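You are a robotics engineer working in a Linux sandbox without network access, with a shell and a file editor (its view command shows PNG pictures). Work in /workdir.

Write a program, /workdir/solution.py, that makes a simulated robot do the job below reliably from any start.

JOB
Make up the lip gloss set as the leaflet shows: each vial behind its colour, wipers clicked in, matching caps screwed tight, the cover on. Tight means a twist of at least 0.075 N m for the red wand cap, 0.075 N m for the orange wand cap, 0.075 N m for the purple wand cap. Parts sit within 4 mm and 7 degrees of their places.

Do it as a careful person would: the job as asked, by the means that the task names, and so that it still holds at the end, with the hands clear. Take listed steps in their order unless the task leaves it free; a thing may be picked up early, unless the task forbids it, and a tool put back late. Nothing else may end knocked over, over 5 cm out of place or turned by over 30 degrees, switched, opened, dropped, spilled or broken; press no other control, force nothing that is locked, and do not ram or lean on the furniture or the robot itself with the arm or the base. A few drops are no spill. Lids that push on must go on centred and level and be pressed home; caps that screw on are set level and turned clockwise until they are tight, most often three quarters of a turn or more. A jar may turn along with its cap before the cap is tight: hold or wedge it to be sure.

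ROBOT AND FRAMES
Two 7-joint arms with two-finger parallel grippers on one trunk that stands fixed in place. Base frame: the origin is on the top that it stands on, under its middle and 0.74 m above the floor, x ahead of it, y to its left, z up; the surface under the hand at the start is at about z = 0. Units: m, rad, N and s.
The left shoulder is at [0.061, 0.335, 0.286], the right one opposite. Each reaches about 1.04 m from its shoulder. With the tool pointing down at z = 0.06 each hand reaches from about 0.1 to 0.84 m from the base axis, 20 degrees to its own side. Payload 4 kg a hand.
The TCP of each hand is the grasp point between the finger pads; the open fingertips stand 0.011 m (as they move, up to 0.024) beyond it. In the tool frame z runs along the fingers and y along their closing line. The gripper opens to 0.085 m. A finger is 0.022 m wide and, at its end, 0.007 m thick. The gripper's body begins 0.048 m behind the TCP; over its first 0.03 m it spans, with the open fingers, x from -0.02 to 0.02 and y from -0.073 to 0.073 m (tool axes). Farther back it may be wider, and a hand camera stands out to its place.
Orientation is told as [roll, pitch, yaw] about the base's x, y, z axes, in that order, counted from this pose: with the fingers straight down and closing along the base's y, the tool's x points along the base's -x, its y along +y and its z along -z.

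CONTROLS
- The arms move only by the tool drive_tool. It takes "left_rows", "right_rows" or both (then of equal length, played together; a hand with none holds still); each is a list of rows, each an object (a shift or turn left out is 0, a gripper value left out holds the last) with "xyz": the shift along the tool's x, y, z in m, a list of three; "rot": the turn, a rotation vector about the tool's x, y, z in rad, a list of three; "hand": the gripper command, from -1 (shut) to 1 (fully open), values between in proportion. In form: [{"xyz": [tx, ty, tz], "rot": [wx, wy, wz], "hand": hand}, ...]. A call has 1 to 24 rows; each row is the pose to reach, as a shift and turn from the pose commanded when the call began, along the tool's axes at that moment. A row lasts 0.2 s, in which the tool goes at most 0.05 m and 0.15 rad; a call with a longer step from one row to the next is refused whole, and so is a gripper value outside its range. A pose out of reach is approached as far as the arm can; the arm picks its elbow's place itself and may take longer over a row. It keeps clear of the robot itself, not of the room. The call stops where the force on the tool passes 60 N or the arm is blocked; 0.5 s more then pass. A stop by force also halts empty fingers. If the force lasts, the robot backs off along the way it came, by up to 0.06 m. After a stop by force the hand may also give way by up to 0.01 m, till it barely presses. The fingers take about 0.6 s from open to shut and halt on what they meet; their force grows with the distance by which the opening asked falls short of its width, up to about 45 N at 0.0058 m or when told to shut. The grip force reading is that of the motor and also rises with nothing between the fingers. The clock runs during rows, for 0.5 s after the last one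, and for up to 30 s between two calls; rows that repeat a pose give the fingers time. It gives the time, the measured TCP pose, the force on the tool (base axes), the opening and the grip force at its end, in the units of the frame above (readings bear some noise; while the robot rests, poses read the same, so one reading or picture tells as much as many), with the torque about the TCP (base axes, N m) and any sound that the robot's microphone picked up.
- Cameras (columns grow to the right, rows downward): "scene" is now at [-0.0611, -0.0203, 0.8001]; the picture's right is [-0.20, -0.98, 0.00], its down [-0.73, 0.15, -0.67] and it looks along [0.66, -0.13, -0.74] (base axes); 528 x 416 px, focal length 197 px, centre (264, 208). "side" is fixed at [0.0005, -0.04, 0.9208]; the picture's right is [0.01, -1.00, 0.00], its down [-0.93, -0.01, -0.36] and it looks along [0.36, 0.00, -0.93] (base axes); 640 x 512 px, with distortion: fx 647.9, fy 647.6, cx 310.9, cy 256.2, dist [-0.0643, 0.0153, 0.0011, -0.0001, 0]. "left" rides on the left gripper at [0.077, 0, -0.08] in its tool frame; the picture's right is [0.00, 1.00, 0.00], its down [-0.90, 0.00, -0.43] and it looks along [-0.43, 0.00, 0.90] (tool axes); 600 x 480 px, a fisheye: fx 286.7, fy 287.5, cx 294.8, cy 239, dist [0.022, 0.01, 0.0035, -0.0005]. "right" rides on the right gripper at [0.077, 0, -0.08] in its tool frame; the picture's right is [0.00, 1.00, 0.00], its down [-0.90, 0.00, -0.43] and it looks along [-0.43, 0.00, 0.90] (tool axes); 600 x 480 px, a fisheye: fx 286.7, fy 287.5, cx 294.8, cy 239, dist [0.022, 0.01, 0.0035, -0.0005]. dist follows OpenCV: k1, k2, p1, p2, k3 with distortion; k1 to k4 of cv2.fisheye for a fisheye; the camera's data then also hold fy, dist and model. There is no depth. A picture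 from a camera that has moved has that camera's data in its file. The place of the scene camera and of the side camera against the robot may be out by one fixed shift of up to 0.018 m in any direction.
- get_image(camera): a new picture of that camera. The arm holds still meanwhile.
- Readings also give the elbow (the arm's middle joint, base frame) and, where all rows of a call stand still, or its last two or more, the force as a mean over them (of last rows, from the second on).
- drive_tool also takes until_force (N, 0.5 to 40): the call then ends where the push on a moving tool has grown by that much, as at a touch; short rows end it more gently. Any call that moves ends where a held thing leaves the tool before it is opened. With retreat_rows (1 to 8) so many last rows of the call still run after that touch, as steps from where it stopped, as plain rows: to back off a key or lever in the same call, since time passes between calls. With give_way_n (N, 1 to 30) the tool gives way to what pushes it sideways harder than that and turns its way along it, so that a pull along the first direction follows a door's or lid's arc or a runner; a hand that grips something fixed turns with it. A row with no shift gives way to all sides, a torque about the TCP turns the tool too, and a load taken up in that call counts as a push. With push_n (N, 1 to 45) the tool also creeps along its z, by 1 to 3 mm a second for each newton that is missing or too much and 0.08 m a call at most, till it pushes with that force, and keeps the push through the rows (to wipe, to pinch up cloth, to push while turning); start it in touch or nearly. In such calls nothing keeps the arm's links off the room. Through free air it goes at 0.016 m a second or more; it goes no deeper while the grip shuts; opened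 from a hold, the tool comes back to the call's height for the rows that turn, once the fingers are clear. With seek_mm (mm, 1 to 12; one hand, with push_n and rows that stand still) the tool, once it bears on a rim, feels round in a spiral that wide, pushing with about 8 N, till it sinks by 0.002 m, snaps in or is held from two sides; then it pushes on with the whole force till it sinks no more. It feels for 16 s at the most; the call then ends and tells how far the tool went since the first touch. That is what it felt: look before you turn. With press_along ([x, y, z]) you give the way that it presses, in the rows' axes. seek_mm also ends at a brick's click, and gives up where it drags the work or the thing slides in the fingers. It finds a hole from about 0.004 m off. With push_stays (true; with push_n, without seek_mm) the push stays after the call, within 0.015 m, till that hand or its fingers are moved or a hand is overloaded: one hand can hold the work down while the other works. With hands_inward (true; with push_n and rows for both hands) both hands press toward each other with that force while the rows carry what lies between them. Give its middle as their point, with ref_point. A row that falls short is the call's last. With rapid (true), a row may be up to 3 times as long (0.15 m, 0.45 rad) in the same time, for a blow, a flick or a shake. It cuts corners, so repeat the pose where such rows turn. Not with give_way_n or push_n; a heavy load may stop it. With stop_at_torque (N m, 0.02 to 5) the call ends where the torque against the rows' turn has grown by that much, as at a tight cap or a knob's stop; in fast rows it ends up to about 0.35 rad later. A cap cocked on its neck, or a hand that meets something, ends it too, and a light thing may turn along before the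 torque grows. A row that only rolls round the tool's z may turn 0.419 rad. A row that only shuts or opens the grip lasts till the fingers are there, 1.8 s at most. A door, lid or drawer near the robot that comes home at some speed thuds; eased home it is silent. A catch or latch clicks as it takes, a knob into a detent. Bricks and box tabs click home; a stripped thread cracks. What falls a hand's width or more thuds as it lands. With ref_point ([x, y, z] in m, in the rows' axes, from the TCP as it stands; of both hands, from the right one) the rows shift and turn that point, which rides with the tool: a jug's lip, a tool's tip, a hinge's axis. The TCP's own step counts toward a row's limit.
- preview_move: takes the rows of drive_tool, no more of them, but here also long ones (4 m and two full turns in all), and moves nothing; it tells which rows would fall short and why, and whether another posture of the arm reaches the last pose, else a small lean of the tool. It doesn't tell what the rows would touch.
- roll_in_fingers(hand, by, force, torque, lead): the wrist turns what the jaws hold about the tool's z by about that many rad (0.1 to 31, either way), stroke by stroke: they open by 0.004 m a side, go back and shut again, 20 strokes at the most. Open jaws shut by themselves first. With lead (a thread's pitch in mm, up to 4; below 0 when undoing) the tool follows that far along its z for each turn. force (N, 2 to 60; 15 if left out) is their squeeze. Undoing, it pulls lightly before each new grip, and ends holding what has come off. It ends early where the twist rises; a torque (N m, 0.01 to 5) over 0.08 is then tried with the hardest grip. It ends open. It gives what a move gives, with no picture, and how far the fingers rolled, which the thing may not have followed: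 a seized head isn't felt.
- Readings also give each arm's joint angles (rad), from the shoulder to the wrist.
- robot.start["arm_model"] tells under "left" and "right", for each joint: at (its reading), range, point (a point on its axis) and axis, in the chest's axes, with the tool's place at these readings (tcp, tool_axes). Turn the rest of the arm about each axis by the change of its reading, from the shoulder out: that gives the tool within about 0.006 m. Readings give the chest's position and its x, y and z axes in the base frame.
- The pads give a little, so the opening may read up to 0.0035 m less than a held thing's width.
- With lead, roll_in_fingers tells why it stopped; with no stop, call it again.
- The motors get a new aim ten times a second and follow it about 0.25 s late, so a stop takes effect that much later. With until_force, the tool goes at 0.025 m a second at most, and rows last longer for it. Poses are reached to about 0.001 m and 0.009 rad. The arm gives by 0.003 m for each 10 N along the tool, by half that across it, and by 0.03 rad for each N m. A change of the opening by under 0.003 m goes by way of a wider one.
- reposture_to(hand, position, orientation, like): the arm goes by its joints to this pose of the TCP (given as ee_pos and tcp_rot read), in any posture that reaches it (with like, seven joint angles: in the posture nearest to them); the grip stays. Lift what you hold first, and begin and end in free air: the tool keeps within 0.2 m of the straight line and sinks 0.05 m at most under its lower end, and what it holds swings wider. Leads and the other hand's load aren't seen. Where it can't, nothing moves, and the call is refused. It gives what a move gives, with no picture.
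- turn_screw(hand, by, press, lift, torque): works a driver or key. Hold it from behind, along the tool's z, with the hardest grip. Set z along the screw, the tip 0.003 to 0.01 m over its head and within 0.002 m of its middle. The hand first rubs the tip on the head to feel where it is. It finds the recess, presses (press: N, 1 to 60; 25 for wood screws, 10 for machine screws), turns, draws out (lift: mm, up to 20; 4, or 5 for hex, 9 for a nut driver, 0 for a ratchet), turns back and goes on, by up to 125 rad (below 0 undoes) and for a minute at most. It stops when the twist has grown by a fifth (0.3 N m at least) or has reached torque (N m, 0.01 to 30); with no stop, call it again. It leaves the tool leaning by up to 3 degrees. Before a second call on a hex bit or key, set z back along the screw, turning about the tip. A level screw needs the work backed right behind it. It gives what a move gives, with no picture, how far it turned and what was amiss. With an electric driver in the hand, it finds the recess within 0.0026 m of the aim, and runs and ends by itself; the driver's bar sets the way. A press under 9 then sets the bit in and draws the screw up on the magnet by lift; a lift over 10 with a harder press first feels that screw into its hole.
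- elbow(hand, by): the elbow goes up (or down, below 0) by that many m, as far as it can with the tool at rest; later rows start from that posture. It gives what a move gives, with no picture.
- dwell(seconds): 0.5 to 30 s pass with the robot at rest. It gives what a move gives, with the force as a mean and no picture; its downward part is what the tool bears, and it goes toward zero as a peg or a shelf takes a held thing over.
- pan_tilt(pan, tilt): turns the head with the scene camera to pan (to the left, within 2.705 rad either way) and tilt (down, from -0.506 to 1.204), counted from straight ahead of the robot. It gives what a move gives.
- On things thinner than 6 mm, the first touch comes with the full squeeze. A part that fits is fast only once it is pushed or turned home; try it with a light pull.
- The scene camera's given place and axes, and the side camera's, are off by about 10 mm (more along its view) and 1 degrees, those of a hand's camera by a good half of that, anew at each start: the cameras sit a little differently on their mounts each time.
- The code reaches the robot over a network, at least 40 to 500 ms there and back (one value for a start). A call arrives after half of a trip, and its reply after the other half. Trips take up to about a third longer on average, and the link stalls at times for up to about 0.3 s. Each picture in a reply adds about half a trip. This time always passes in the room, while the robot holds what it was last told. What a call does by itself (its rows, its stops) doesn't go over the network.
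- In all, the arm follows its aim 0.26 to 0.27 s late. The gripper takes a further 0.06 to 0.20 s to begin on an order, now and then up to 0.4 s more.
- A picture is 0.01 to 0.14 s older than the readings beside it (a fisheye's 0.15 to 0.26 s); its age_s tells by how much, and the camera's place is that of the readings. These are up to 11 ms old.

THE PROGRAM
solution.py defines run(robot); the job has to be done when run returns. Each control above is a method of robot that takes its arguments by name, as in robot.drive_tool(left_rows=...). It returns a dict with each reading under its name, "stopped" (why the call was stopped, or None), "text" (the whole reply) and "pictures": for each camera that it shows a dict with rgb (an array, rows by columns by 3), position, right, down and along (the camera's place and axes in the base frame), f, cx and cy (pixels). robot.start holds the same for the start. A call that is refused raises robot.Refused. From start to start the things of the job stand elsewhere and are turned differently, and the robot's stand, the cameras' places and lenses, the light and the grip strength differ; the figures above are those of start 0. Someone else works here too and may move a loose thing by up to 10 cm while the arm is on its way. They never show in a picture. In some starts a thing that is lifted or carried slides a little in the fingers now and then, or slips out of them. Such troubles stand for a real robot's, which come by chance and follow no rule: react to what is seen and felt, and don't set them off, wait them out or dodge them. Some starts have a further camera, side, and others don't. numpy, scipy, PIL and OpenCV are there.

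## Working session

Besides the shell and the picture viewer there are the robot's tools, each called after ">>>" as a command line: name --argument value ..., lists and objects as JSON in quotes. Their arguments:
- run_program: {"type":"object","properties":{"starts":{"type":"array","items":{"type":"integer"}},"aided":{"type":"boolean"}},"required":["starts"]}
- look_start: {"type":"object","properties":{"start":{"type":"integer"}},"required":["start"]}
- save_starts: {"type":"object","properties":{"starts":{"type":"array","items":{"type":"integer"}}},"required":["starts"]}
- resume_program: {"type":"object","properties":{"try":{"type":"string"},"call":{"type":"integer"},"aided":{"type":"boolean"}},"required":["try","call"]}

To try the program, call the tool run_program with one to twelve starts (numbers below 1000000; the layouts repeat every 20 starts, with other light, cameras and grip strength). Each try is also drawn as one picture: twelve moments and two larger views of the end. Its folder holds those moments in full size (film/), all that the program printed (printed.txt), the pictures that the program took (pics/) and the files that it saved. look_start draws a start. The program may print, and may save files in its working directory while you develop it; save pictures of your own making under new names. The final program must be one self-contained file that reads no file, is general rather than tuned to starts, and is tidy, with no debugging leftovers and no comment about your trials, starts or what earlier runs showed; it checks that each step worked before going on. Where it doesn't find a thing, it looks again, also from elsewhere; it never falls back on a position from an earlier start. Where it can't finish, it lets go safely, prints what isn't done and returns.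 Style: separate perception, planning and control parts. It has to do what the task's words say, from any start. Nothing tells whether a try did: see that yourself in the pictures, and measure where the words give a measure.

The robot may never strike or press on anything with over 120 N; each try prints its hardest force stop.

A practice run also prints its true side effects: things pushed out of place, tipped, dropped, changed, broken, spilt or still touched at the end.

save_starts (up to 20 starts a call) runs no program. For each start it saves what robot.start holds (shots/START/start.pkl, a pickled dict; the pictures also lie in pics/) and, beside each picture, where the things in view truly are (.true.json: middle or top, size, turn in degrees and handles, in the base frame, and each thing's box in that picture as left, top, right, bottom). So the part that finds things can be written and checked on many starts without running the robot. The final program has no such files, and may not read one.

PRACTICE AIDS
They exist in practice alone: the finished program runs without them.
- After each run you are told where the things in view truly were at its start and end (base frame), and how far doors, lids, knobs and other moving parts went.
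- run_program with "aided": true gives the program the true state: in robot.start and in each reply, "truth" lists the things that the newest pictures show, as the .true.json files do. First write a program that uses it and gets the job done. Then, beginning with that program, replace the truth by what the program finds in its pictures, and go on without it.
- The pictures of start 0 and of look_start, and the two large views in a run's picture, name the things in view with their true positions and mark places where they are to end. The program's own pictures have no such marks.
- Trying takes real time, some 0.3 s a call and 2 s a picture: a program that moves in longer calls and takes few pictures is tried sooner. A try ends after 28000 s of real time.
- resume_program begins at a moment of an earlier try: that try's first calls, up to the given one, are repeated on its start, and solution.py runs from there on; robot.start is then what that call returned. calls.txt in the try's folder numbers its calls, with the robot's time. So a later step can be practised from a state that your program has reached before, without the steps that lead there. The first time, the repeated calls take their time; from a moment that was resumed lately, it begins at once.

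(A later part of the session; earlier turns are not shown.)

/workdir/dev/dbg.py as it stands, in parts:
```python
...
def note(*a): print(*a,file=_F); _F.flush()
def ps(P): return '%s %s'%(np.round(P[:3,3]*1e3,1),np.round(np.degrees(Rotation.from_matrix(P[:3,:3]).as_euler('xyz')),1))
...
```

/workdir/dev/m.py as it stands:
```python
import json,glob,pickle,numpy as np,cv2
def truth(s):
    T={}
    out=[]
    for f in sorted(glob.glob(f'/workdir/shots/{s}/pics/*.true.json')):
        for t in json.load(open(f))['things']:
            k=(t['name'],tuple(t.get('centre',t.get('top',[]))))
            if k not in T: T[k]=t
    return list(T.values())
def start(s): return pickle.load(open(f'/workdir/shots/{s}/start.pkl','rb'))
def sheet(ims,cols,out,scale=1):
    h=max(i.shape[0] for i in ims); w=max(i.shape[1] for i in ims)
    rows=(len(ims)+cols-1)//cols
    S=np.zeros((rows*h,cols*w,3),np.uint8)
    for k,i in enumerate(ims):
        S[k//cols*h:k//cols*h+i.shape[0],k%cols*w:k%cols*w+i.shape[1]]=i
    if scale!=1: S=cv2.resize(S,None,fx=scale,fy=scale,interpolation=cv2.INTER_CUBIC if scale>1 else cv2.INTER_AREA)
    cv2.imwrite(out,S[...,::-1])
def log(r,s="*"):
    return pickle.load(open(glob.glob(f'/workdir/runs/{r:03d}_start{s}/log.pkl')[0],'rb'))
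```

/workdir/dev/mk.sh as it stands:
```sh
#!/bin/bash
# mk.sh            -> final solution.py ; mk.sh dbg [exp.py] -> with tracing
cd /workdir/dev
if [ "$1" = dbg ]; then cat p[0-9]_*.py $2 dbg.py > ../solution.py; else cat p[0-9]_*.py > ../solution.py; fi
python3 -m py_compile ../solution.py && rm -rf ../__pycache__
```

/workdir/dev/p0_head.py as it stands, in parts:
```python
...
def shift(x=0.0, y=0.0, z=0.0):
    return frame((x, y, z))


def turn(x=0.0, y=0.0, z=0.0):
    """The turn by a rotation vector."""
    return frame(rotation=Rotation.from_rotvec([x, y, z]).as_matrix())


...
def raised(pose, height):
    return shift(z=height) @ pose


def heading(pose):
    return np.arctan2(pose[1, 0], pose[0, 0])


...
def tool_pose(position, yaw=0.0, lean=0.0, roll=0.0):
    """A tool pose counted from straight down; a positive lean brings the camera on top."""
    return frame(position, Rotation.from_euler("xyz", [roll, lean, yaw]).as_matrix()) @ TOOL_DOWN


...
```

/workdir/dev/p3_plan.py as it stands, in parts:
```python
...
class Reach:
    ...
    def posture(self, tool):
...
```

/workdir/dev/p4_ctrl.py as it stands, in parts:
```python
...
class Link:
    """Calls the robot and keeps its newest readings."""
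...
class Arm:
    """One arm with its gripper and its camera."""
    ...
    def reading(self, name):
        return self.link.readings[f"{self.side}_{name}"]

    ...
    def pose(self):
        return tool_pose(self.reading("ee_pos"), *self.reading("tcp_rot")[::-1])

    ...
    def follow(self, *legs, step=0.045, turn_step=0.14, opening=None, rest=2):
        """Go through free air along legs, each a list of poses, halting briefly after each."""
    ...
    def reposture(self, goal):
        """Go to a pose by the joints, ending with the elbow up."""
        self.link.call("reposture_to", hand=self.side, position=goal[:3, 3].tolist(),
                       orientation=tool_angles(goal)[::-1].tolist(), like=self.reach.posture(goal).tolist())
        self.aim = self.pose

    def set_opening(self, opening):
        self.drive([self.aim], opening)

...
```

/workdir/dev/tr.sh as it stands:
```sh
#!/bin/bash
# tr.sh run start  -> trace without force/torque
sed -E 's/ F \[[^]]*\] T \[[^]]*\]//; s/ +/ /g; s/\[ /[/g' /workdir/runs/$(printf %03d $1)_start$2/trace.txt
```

View /workdir/runs/011_start13/film.png

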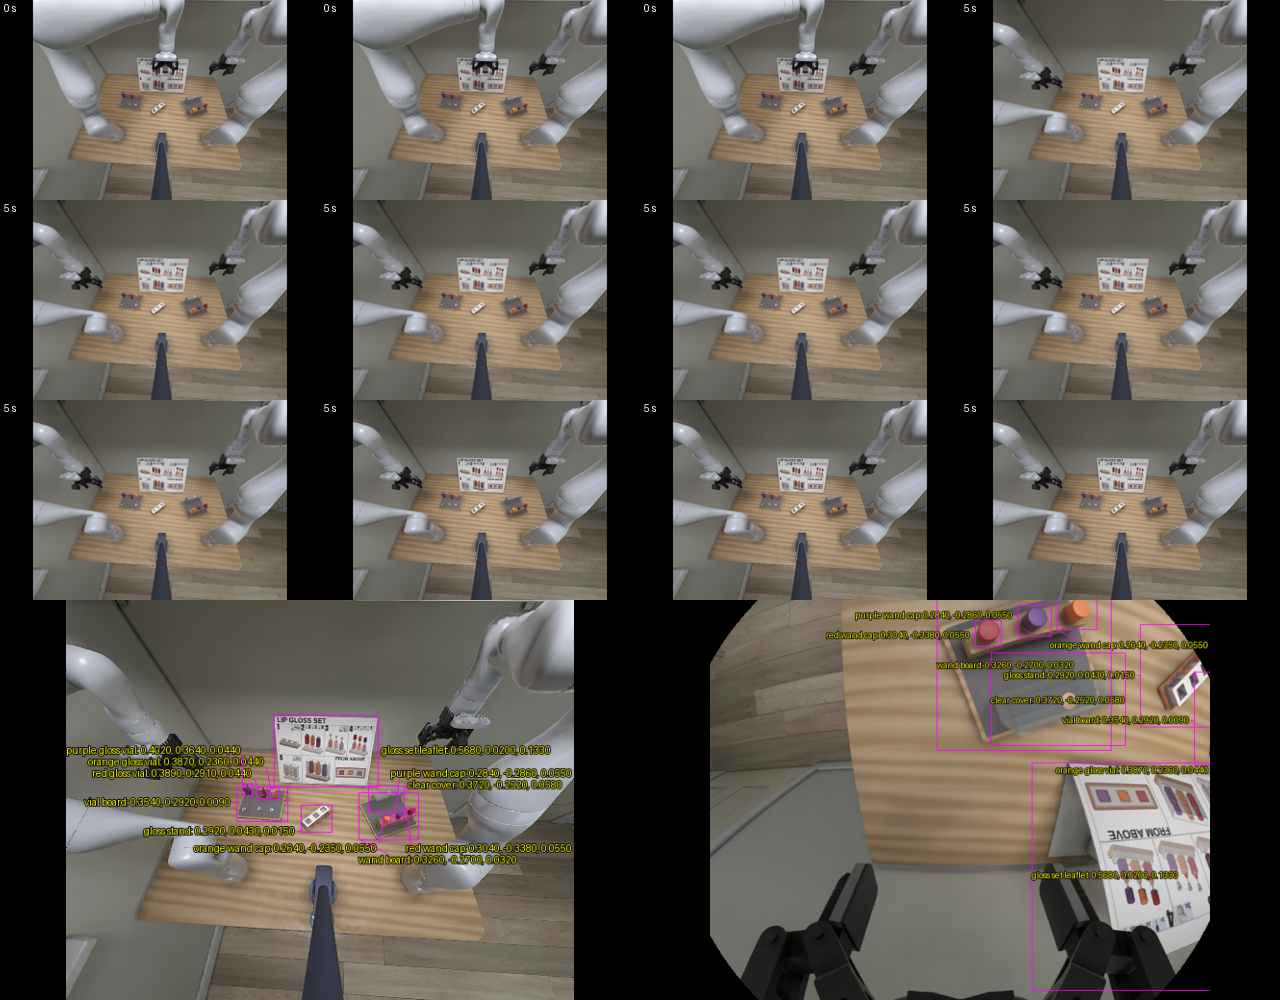

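View /workdir/runs/011_start9/film.png

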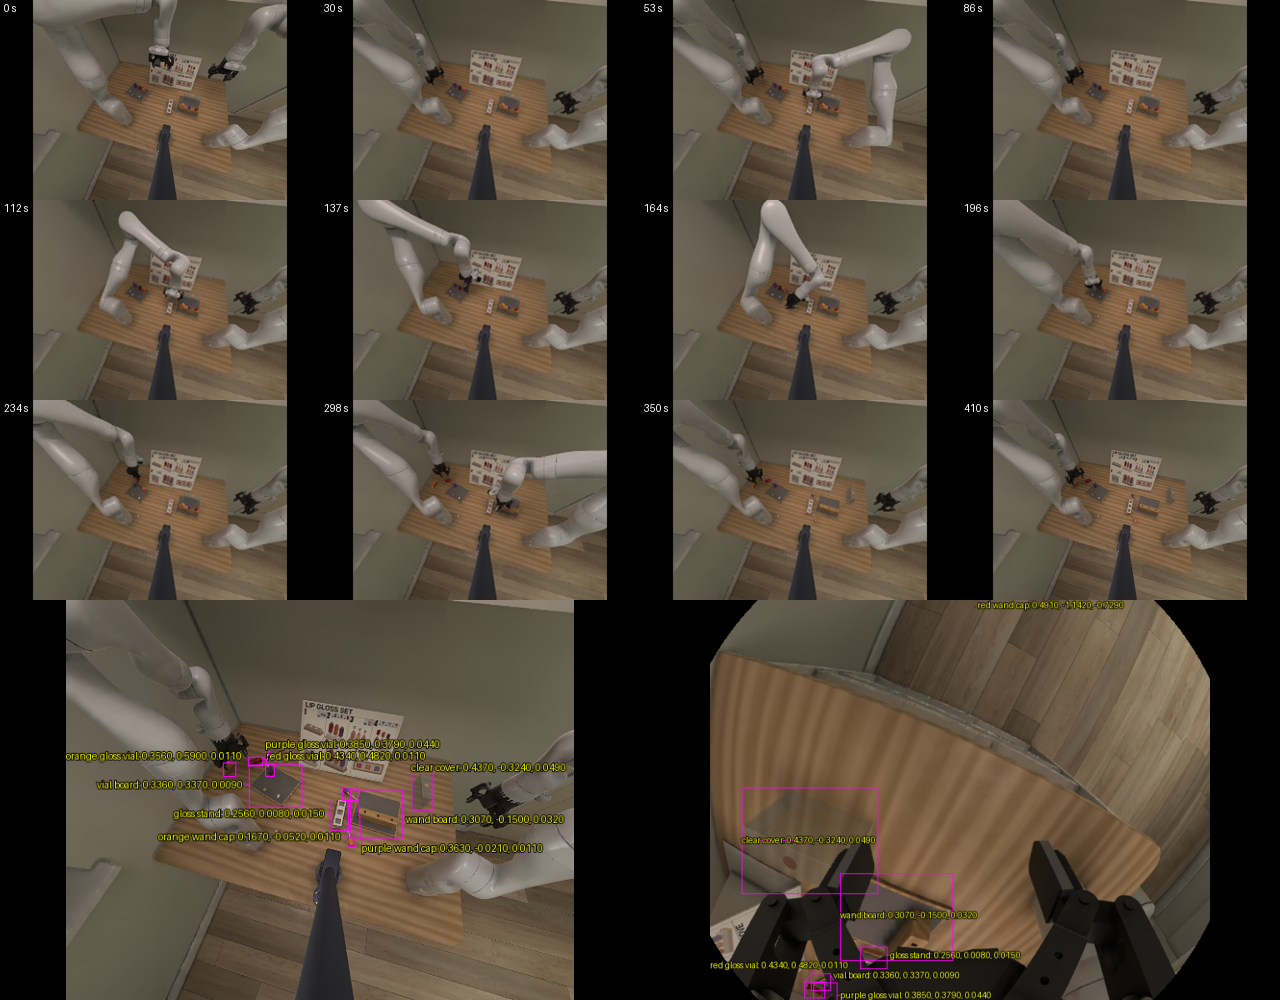

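```bash
cd /workdir/dev; for s in 7 9; do ./tr.sh 11 $s | grep -v PIC | grep -B1 -E "reposture|'by'" | cut -c1-170; done; cat swivel.py; python3 - <<'E'
from m import *
for s in range(20):
    st=start(s); T=truth(s); L=[t for t in T if 'leaflet' in t['name']][0]
    print(s,np.round(st['left_ee_pos'],2),np.round(st['left_elbow'],2),np.round(st['left_joint angles'],1),'|',np.round(st['right_ee_pos'],2),np.round(st['right_elbow'],2),np.round(st['right_joint angles'],1),np.round(L['centre'][:2],2))
E
```

```text
#1 t=6 follow L [309.8 459.6 170.2] [0.0, 0.0, 0.0] w 85.1 0.0 q [1.5 -0.8 1.4 2.2 0.8 1.2 2.6] | 
#2 t=16 reposture {'hand': 'left'} L [310.2 460.1 170.4] [0.0, 0.0, -2.003] w 85.1 0.2 q [-0.5 0.1 0. 2.2 -0. 0.8 -0.6] | 
#4 t=22 follow R [309.7 -459.1 170.6] [0.0, 0.0, 0.0] w 85.3 0.1 q [1.5 -0.7 1.5 2.2 0.8 1.2 2.6] | 
#5 t=33 reposture {'hand': 'right'} R [310.3 -460.1 169.9] [0.003, 0.003, 2.002] w 85.3 0.1 q [-0.5 0.1 0. 2.2 0. 0.8 -0.7] | 
--
#39 t=95 survey>travel>follow R [309.1 -200.1 182.6] [0.002, 0.003, -1.604] w 85.3 0.0 q [-0.6 0.7 -1.6 2.2 0.8 1.2 0.1] | 
#41 t=98 survey {'hand': 'right', 'by': 0.2} R [309.2 -200. 182.6] [0.002, 0.003, -1.604] w 85.3 0.1 q [-0.3 0.2 -0.9 2.2 0.2 0.8 0.8] | right hand out of reach, approach
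--
#44 t=107 survey>travel>follow R [309.8 -460.2 169.8] [-0.004, -0.004, 1.998] w 85.3 0.0 q [-0.6 0.2 -0.2 2.2 0. 0.8 -0.7] | 
#46 t=109 survey>reposture {'hand': 'right'} R [309.8 -459.9 170. ] [-0.004, -0.004, 2.0] w 85.3 0.0 q [-0.5 0.1 -0. 2.2 -0. 0.8 -0.6] | 
--
#79 t=169 survey>travel>follow L [311.2 199.2 179.7] [-0.002, 0.0, 1.602] w 85.1 0.0 q [-0.6 0.6 -1.5 2.2 0.7 1. 0.3] | 
#81 t=172 survey {'hand': 'left', 'by': 0.2} L [311.2 199.1 179.7] [-0.002, 0.0, 1.602] w 85.1 0.0 q [-0.3 0.2 -0.9 2.2 0.2 0.8 0.8] | left hand out of reach, approached 
--
#84 t=180 survey>travel>follow L [310. 459.2 170.6] [0.002, 0.0, -2.001] w 85.1 0.1 q [-0.6 0.1 -0.2 2.2 0. 0.8 -0.7] | 
#86 t=183 survey>reposture {'hand': 'left'} L [309.8 460. 170.3] [0.002, 0.0, -2.001] w 85.1 0.1 q [-0.5 0.1 -0. 2.2 0. 0.8 -0.7] | 
--
#261 t=501 survey>travel>follow R [308.6 -199.1 178.9] [0.002, -0.004, -1.602] w 85.1 0.1 q [-0.5 0.3 -1.1 2.2 0.4 0.9 0.6] | 
#263 t=503 survey {'hand': 'right', 'by': 0.2} R [308.7 -199. 178.9] [0.0, -0.004, -1.602] w 85.1 0.1 q [-0.4 0.2 -1. 2.2 0.3 0.8 0.7] | right hand out of reach, approach
--
#266 t=511 survey>travel>follow R [310. -459.2 169.8] [0.004, 0.007, 2.0] w 85.1 0.0 q [-0.7 0.2 -0.2 2.2 0.1 0.8 -0.7] | 
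#268 t=514 survey>reposture {'hand': 'right'} R [309.8 -459.9 170.5] [0.002, 0.0, 2.0] w 85.1 0.0 q [-0.5 0.1 -0. 2.2 0. 0.8 -0.7] | 
--
#282 t=538 survey>travel>follow L [309.8 199. 178.5] [0.0, 0.004, 1.599] w 85.4 0.0 q [-0.6 0.6 -1.6 2.2 0.7 1.1 0.2] | 
#284 t=542 survey {'hand': 'left', 'by': 0.2} L [309.5 199.1 178.4] [0.0, -0.002, 1.599] w 85.4 0.1 q [-0.1 0.2 -0.7 2.2 0.1 0.8 0.9] | left hand out of reach, approached
--
#287 t=550 survey>travel>follow L [310.2 460.1 169.9] [-0.002, -0.004, -1.998] w 85.4 0.1 q [-0.5 0.1 0. 2.2 -0. 0.8 -0.7] | 
#289 t=552 survey>reposture {'hand': 'left'} L [310.2 460.1 169.9] [-0.002, -0.004, -1.998] w 85.4 0.2 q [-0.5 0.1 0. 2.2 -0. 0.8 -0.7] | 
#1 t=6 follow L [308.7 458.8 170.2] [0.0, 0.0, 0.0] w 85.0 0.1 q [1.5 -0.8 1.4 2.2 0.8 1.2 2.6] | 
#2 t=16 reposture {'hand': 'left'} L [310.6 460.1 170.7] [-0.002, 0.004, -2.004] w 85.0 0.0 q [-0.5 0.1 0. 2.2 0. 0.8 -0.7] | 
#4 t=20 follow R [308.6 -459. 170.2] [0.0, -0.002, 0.002] w 85.3 0.2 q [-1.5 0.8 -1.7 2.2 0.9 1.2 2.5] | 
#5 t=30 reposture {'hand': 'right'} R [310.2 -459.9 169.8] [0.0, -0.002, 2.002] w 85.3 0.0 q [-0.5 0.1 -0. 2.2 0. 0.8 -0.7] | 
--
#39 t=78 survey>travel>follow R [309.8 -201.5 180.8] [0.0, 0.0, -1.606] w 85.3 0.0 q [-0.6 0.7 -1.6 2.2 0.7 1.1 0.2] | 
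#41 t=81 survey {'hand': 'right', 'by': 0.2} R [310.1 -201.4 180.4] [0.0, 0.0, -1.604] w 85.3 0.0 q [-0.3 0.2 -0.9 2.2 0.2 0.8 0.8] | right hand out of reach, approached 
--
#44 t=88 survey>travel>follow R [309.3 -459.4 170.5] [-0.004, 0.002, 2.0] w 85.3 0.0 q [-0.7 0.1 -0.2 2.2 0. 0.8 -0.7] | 
#46 t=90 survey>reposture {'hand': 'right'} R [309.7 -460.6 170.1] [-0.004, 0.002, 2.0] w 85.3 0.1 q [-0.5 0.1 -0. 2.2 0. 0.8 -0.7] | 
--
#79 t=137 survey>travel>follow L [310.1 199.5 180.8] [0.002, 0.005, 1.602] w 85.0 0.0 q [-0.6 0.7 -1.6 2.2 0.8 1.2 0.1] | 
#81 t=140 survey {'hand': 'left', 'by': 0.2} L [310.2 199.5 180.4] [0.002, 0.005, 1.602] w 85.0 0.0 q [-0.4 0.2 -1. 2.2 0.3 0.8 0.8] | left hand out of reach, approached 
--
#84 t=147 survey>travel>follow L [309.8 460. 169.2] [0.004, -0.007, -1.997] w 85.0 0.0 q [-0.7 0.2 -0.3 2.2 0.1 0.8 -0.7] | 
#86 t=149 survey>reposture {'hand': 'left'} L [309.6 460.1 169.8] [-0.002, 0.0, -1.997] w 85.0 0.1 q [-0.5 0.1 0. 2.2 -0. 0.8 -0.7] | 
--
#229 t=370 survey>travel>follow R [311.7 -199.7 179.3] [0.002, -0.002, -1.597] w 85.1 0.1 q [-0.5 0.3 -1.2 2.2 0.4 0.9 0.6] | 
#231 t=372 survey {'hand': 'right', 'by': 0.2} R [311.5 -199.5 178.9] [0.002, -0.002, -1.597] w 85.1 0.0 q [-0. 0.2 -0.6 2.2 0.1 0.8 0.9] | right hand out of reach, appro
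--
#234 t=379 survey>travel>follow R [309.2 -459.9 169.7] [0.0, 0.0, 1.999] w 85.1 0.1 q [-0.4 0.1 0.1 2.2 -0. 0.8 -0.6] | 
#236 t=380 survey>reposture {'hand': 'right'} R [310.4 -459.5 169.8] [0.0, 0.0, 1.999] w 85.1 0.1 q [-0.4 0.1 0.1 2.2 -0. 0.8 -0.6] | 
--
#250 t=399 survey>travel>follow L [308.8 199.7 178.6] [-0.007, -0.005, 1.595] w 84.8 0.1 q [-0.6 0.6 -1.5 2.2 0.7 1. 0.2] | 
#252 t=402 survey {'hand': 'left', 'by': 0.2} L [308.7 199.7 178.7] [-0.007, -0.004, 1.595] w 84.8 0.1 q [-0.3 0.2 -0.9 2.2 0.3 0.8 0.8] | left hand out of reach, approac
--
#255 t=409 survey>travel>follow L [311.2 460.2 170. ] [0.005, 0.003, -2.007] w 84.8 0.1 q [-0.7 0.2 -0.2 2.2 0. 0.8 -0.7] | 
#257 t=410 survey>reposture {'hand': 'left'} L [310.2 459.7 170.1] [-0.002, -0.001, -1.998] w 84.8 0.0 q [-0.5 0.1 -0. 2.2 0. 0.8 -0.7] | 
from dv import *
import re
st=start(5); Rr={k[0].upper():Reach(st['arm_model'][k],st['chest position']) for k in SIDES}
for f in sys.argv[1:]:
  print(f); last=None
  for l in open(glob.glob('/workdir/runs/'+f+'*/trace.txt')[0]):
    m=re.match(r'#(\d+) t=(\d+) (.*) ([LR]) \[(.*?)\] \[(.*?)\] F.* q \[(.*?)\]',l)
    if not m: continue
    p=np.array(m[5].split(),float)/1e3; r=np.array(m[6].split(','),float); q=np.array(m[7].split(),float); R=Rr[m[4]]
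    if last is not None and abs(q-last).max()<.05: continue
    last=q
    T=tool_pose(p,*r[::-1]); w=unit(T[:3,3]-HAND_LENGTH*T[:3,2]-R.shoulder); b=-R.sign*q[0]
    e=np.array([np.sin(q[1])*np.cos(b),np.sin(q[1])*np.sin(b),np.cos(q[1])]); side=unit(np.cross(UP,w)); up=np.cross(w,side)
    print(m[1],m[2],m[3][:14],m[4],p.round(2),'tw %.1f'%R.twist(T),'sw %.2f'%np.arctan2(e@side,e@up),'ex %.2f'%(.06+.421*e[0]),q)
0 [0.45 0.1  0.25] [0.24 0.3  0.67] [ 0.2  0.4 -0.5  1.5  0.2  1.2  2.4] | [ 0.43 -0.33  0.25] [ 0.23 -0.57  0.59] [-0.9  0.8 -1.6  1.8  0.8  1.5  2.3] [0.62 0.02]
1 [0.52 0.29 0.22] [0.28 0.46 0.62] [-0.5  0.6 -1.   1.5  0.6  1.3  2.6] | [ 0.35 -0.13  0.35] [ 0.11 -0.32  0.71] [ 0.3  0.1 -0.3  1.6  0.   1.4  2.5] [0.54 0.09]
2 [0.37 0.09 0.35] [0.14 0.3  0.7 ] [ 0.5  0.2 -0.3  1.5  0.1  1.5  2.4] | [ 0.38 -0.26  0.35] [ 0.17 -0.49  0.66] [ 2.1 -0.5  1.3  1.7  0.5  1.6  2.3] [0.61 0.04]
3 [0.39 0.38 0.31] [0.11 0.53 0.65] [ 1.8 -0.5  1.4  1.8  0.5  1.5  2.7] | [ 0.46 -0.03  0.25] [ 0.23 -0.22  0.65] [ 0.6  0.5 -0.1  1.4  0.1  1.2  2.4] [0.56 0.17]
4 [0.46 0.04 0.25] [0.24 0.25 0.66] [ 0.4  0.5 -0.3  1.4  0.1  1.3  2.4] | [ 0.38 -0.26  0.35] [ 0.17 -0.49  0.66] [ 2.1 -0.5  1.3  1.7  0.5  1.6  2.3] [0.56 0.04]
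5 [0.42 0.19 0.3 ] [0.17 0.35 0.69] [-0.1  0.3 -0.7  1.6  0.2  1.3  2.6] | [ 0.42 -0.19  0.32] [ 0.17 -0.37  0.69] [-0.3  0.3 -0.8  1.6  0.2  1.4  2.5] [0.62 0.12]
6 [ 0.37 -0.05  0.27] [0.21 0.21 0.66] [ 0.7  0.5 -0.3  1.4  0.2  1.3  2.1] | [ 0.41 -0.55  0.28] [ 0.18 -0.36  0.69] [-0.2  0.3  0.5  1.6 -0.2  1.2 -2.4] [ 0.5  -0.02]
7 [0.35 0.14 0.35] [0.09 0.33 0.71] [ 0.2  0.1 -0.4  1.6  0.   1.4  2.5] | [ 0.33 -0.18  0.33] [ 0.07 -0.33  0.71] [ 0.4  0.  -0.1  1.8  0.   1.4  2.6] [0.57 0.12]
8 [ 0.38 -0.    0.35] [0.16 0.22 0.68] [ 0.8  0.4  0.1  1.3 -0.   1.5  2.3] | [ 0.36 -0.28  0.35] [ 0.16 -0.53  0.64] [ 2.  -0.6  1.2  1.7  0.5  1.6  2.3] [ 0.56 -0.01]
9 [0.36 0.12 0.35] [0.12 0.32 0.7 ] [ 0.3  0.2 -0.4  1.6  0.1  1.4  2.5] | [ 0.39 -0.24  0.31] [ 0.14 -0.42  0.69] [-0.8  0.3 -1.3  1.7  0.3  1.3  2.5] [0.56 0.05]
10 [ 0.38 -0.02  0.27] [0.19 0.21 0.67] [ 0.8  0.4 -0.1  1.4  0.1  1.3  2.3] | [ 0.39 -0.47  0.32] [ 0.13 -0.32  0.7 ] [ 0.2  0.2  0.7  1.7 -0.1  1.3 -2.6] [ 0.54 -0.05]
11 [0.53 0.1  0.25] [0.3  0.3  0.63] [ 0.2  0.6 -0.5  1.2  0.3  1.3  2.5] | [ 0.36 -0.28  0.35] [ 0.17 -0.53  0.64] [ 2.  -0.6  1.2  1.7  0.5  1.6  2.3] [0.55 0.09]
12 [0.45 0.08 0.22] [0.25 0.28 0.66] [ 0.3  0.5 -0.4  1.5  0.2  1.2  2.4] | [ 0.46 -0.29  0.27] [ 0.25 -0.52  0.61] [-0.7  0.7 -1.5  1.6  0.7  1.5  2.3] [0.51 0.05]
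13 [ 0.38 -0.    0.34] [0.16 0.23 0.68] [ 0.8  0.3  0.1  1.3 -0.   1.5  2.4] | [ 0.45 -0.37  0.28] [ 0.18 -0.25  0.68] [ 0.6  0.3  1.   1.7 -0.3  1.3 -2.7] [0.57 0.02]
14 [0.4  0.22 0.22] [0.18 0.39 0.68] [-0.4  0.3 -0.9  1.9  0.3  1.1  2.5] | [ 0.36 -0.11  0.22] [ 0.17 -0.3   0.69] [ 0.3  0.3 -0.4  1.8  0.1  1.   2.4] [0.44 0.13]
15 [0.37 0.03 0.33] [0.16 0.25 0.69] [ 0.7  0.3 -0.1  1.4  0.   1.4  2.4] | [ 0.44 -0.32  0.29] [ 0.22 -0.54  0.61] [-0.9  0.7 -1.6  1.7  0.7  1.5  2.4] [0.55 0.04]
16 [0.45 0.09 0.22] [0.25 0.29 0.66] [ 0.2  0.5 -0.5  1.6  0.2  1.2  2.4] | [ 0.28 -0.25  0.34] [ 0.05 -0.47  0.69] [ 1.4 -0.3  0.8  2.   0.2  1.4  2.4] [0.5  0.09]
17 [0.35 0.13 0.22] [0.16 0.31 0.7 ] [ 0.2  0.2 -0.5  1.9  0.1  1.   2.4] | [ 0.35 -0.13  0.22] [ 0.16 -0.32  0.7 ] [ 0.2  0.2 -0.5  1.9  0.1  1.   2.4] [0.46 0.09]
18 [0.46 0.05 0.26] [0.24 0.26 0.66] [ 0.4  0.5 -0.3  1.4  0.2  1.3  2.4] | [ 0.41 -0.36  0.27] [ 0.19 -0.58  0.6 ] [ 2.  -0.7  1.4  1.9  0.7  1.5  2.4] [ 0.55 -0.01]
19 [0.45 0.12 0.22] [0.24 0.31 0.67] [ 0.2  0.4 -0.5  1.6  0.2  1.1  2.4] | [ 0.29 -0.24  0.3 ] [ 0.04 -0.4   0.7 ] [ 1.2 -0.2  0.7  2.   0.1  1.3  2.6] [ 0.51 -0.01]
```

```bash
cd /workdir/dev
cat > e7.py <<'E'
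def tpose(t): return shift(t['centre'][0],t['centre'][1],t['foot_top_z'][0])@turn(z=np.radians(t['yaw']))
TR={}
def tr(n):
    L=[t for t in _STATE['truth'] if t['name']==n]
    if L: TR[n]=L
    return TR[n]
def best(arm,P,yaws): return min((tool_pose(P,y) for y in yaws),key=arm.reach.strain)
def park(arm):
    s=arm.reach.sign; return tool_pose([0.31,0.42*s,0.17],-2.0*s)
def rp(a,T,why):
    t=_time.time(); note('--',why,ps(T))
    try: a.reposture(T)
    except Setback as e: pass
    note('   real %.1f'%(_time.time()-t),'elbow',a.reading('elbow'),'want',a.reach.posture(T))
def run(robot):
    link=Link(robot); L,R=Arm(link,'left'),Arm(link,'right')
    for t in robot.start['truth']: tr(t['name'])
    for a in (L,R): rp(a,park(a),'park')
    rd=np.arange(12)*np.pi/6
    S=tpose(tr('gloss stand')[0])[:3,3]; F=tpose(tr('gloss set leaflet')[0])[:3,3]
    g=tpose(tr('red gloss vial')[0]); T=best(L,g[:3,3]+[0,0,.056],heading(g)+np.arange(4)*np.pi/2)
    L.set_opening(.036); rp(L,raised(T,.045),'above vial'); L.follow([T],step=.01); L.set_opening(.018); L.follow([raised(T,.09)])
    for k in range(2):
        rp(L,best(L,S+[0,0,.155],rd),'above stand'); rp(L,L.pose@turn(z=1.5),'turn'); rp(L,shift(.01)@L.pose,'1cm'); rp(L,raised(T,.09),'back')
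    L.follow([T],step=.01); L.set_opening(.036); L.follow([raised(T,.09)])
    rp(L,tool_pose([.44,.40,.2],np.pi),'shelf'); rp(L,park(L),'park')
    rp(L,tool_pose([.27,.56,.17],-2.4,-.7),'wall'); rp(L,park(L),'park')
    C=tpose(tr('clear cover')[0])[:3,3]
    R.set_opening(.004)
    rp(R,best(R,C+[0,0,.135],rd),'over cover'); rp(R,best(R,C+[0,0,.115],rd),'into cover'); rp(R,park(R),'park')
    rp(R,best(R,F+[-.03,0,.15],rd),'into leaflet')
E
./mk.sh dbg e7.py
```

```text
(no output)
```

>>> run_program --starts '[14,13,6]' --aided true

```text
start 14: the program crashed; ended at 29 s after 5 calls; force stops 0; side effects: none; picture: runs/012_start14/film.png
truly, at the start (base frame, m): gloss stand middle [0.255, 0.105, 0.015], turned -146.0 degrees; red gloss vial middle [0.251, 0.37, 0.044], turned -78.0 degrees; orange gloss vial middle [0.277, 0.33, 0.044], turned 172.0 degrees; purple gloss vial middle [0.24, 0.424, 0.044], turned -78.0 degrees; clear cover middle [0.26, -0.123, 0.058], turned -102.0 degrees; white wiper middle [0.168, 0.409, 0.017], turned -78.0 degrees; red wand cap middle [0.155, -0.157, 0.055], turned -102.0 degrees; white wiper middle [0.18, 0.355, 0.017], turned -78.0 degrees; orange wand cap middle [0.178, -0.05, 0.055], turned -102.0 degrees; white wiper middle [0.191, 0.301, 0.017], turned -78.0 degrees; purple wand cap middle [0.167, -0.103, 0.055], turned -102.0 degrees; gloss set leaflet middle [0.443, 0.13, 0.133], turned -91.0 degrees; wand board middle [0.211, -0.113, 0.032], turned -102.0 degrees; vial board middle [0.217, 0.363, 0.009], turned -78.0 degrees
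truly, at the end (base frame, m): gloss stand middle [0.255, 0.105, 0.015], turned -146.0 degrees; red gloss vial middle [0.251, 0.37, 0.044], turned -78.0 degrees; orange gloss vial middle [0.277, 0.33, 0.044], turned 172.0 degrees; purple gloss vial middle [0.24, 0.424, 0.044], turned -78.0 degrees; clear cover middle [0.26, -0.123, 0.058], turned -102.0 degrees; white wiper middle [0.168, 0.409, 0.017], turned -78.0 degrees; red wand cap middle [0.155, -0.157, 0.055], turned -102.0 degrees; white wiper middle [0.18, 0.355, 0.017], turned -78.0 degrees; orange wand cap middle [0.178, -0.05, 0.055], turned -102.0 degrees; white wiper middle [0.191, 0.301, 0.017], turned -78.0 degrees; purple wand cap middle [0.167, -0.103, 0.055], turned -102.0 degrees; vial board middle [0.217, 0.363, 0.009], turned -78.0 degrees; gloss set leaflet middle [0.443, 0.13, 0.133], turned -91.0 degrees; wand board middle [0.211, -0.113, 0.032], turned -102.0 degrees
Traceback (most recent call last):
  File "solution.py", line 795, in run
    try: _run(robot)
         ~~~~^^^^^^^
  File "solution.py", line 749, in run
    L.set_opening(.036); rp(L,raised(T,.045),'above vial'); L.follow([T],step=.01); L.set_opening(.018); L.follow([raised(T,.09)])
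                                                            ~~~~~~~~^^^^^^^^^^^^^^
  File "solution.py", line 692, in follow
    raise Setback(f"the {self.side} arm was stopped: {stopped}")
<run_path>.Setback: the left arm was stopped: out of reach

start 13: the program ran to its end; ended at 89 s after 28 calls; force stops 0; side effects: gs leaflet is still touched; picture: runs/012_start13/film.png
truly, at the start (base frame, m): gloss stand middle [0.292, 0.043, 0.015], turned -46.0 degrees; red gloss vial middle [0.389, 0.291, 0.044], turned -92.0 degrees; orange gloss vial middle [0.387, 0.236, 0.044], turned -92.0 degrees; purple gloss vial middle [0.402, 0.364, 0.044], turned 97.0 degrees; clear cover middle [0.372, -0.252, 0.058], turned -69.0 degrees; white wiper middle [0.309, 0.36, 0.017], turned -109.0 degrees; red wand cap middle [0.304, -0.338, 0.055], turned -69.0 degrees; white wiper middle [0.316, 0.294, 0.017], turned -92.0 degrees; orange wand cap middle [0.264, -0.235, 0.055], turned -69.0 degrees; white wiper middle [0.314, 0.239, 0.017], turned -92.0 degrees; purple wand cap middle [0.284, -0.286, 0.055], turned -69.0 degrees; wand board middle [0.326, -0.27, 0.032], turned -69.0 degrees; gloss set leaflet middle [0.568, 0.02, 0.133], turned -90.0 degrees; vial board middle [0.354, 0.292, 0.009], turned -92.0 degrees
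truly, at the end (base frame, m): gloss stand middle [0.292, 0.043, 0.015], turned -46.0 degrees; red gloss vial middle [0.384, 0.329, 0.02], turned 69.0 degrees; orange gloss vial middle [0.391, 0.24, 0.02], turned 63.0 degrees; purple gloss vial middle [0.41, 0.412, 0.016], turned -99.0 degrees; clear cover middle [0.37, -0.273, 0.058], turned -73.0 degrees; white wiper middle [0.309, 0.36, 0.017], turned -109.0 degrees; red wand cap middle [0.304, -0.338, 0.055], turned -69.0 degrees; white wiper middle [0.316, 0.294, 0.017], turned -92.0 degrees; orange wand cap middle [0.264, -0.235, 0.055], turned -69.0 degrees; white wiper middle [0.314, 0.239, 0.017], turned -92.0 degrees; purple wand cap middle [0.284, -0.286, 0.055], turned -69.0 degrees; gloss set leaflet middle [0.585, 0.027, 0.133], turned -88.0 degrees; vial board middle [0.354, 0.292, 0.009], turned -92.0 degrees; wand board middle [0.326, -0.27, 0.032], turned -69.0 degrees

start 6: the program ran to its end; ended at 81 s after 27 calls; force stops 0; side effects: none; picture: runs/012_start6/film.png
truly, at the start (base frame, m): gloss stand middle [0.188, -0.051, 0.015], turned 35.0 degrees; red gloss vial middle [0.299, 0.208, 0.044], turned -107.0 degrees; orange gloss vial middle [0.282, 0.155, 0.044], turned -107.0 degrees; purple gloss vial middle [0.315, 0.261, 0.044], turned -107.0 degrees; clear cover middle [0.357, -0.316, 0.058], turned -161.0 degrees; white wiper middle [0.257, 0.285, 0.017], turned 58.0 degrees; red wand cap middle [0.252, -0.353, 0.055], turned -90.0 degrees; white wiper middle [0.229, 0.229, 0.017], turned -107.0 degrees; orange wand cap middle [0.252, -0.243, 0.055], turned -90.0 degrees; white wiper middle [0.203, 0.161, 0.017], turned 68.0 degrees; purple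 wand cap middle [0.252, -0.298, 0.055], turned -90.0 degrees; gloss set leaflet middle [0.501, -0.023, 0.133], turned -91.0 degrees; wand board middle [0.297, -0.298, 0.032], turned -90.0 degrees; vial board middle [0.265, 0.218, 0.009], turned -107.0 degrees
truly, at the end (base frame, m): gloss stand middle [0.188, -0.051, 0.015], turned 35.0 degrees; red gloss vial middle [0.297, 0.208, 0.044], turned -107.0 degrees; orange gloss vial middle [0.282, 0.155, 0.044], turned -107.0 degrees; purple gloss vial middle [0.315, 0.261, 0.044], turned -107.0 degrees; clear cover middle [0.354, -0.328, 0.058], turned -164.0 degrees; white wiper middle [0.257, 0.285, 0.017], turned 58.0 degrees; red wand cap middle [0.252, -0.353, 0.055], turned -90.0 degrees; white wiper middle [0.229, 0.229, 0.017], turned -107.0 degrees; orange wand cap middle [0.252, -0.243, 0.055], turned -90.0 degrees; white wiper middle [0.203, 0.161, 0.017], turned 68.0 degrees; purple wand cap middle [0.252, -0.298, 0.055], turned -90.0 degrees; gloss set leaflet middle [0.521, -0.015, 0.133], turned -87.0 degrees; vial board middle [0.265, 0.218, 0.009], turned -107.0 degrees; wand board middle [0.297, -0.298, 0.032], turned -90.0 degrees
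```

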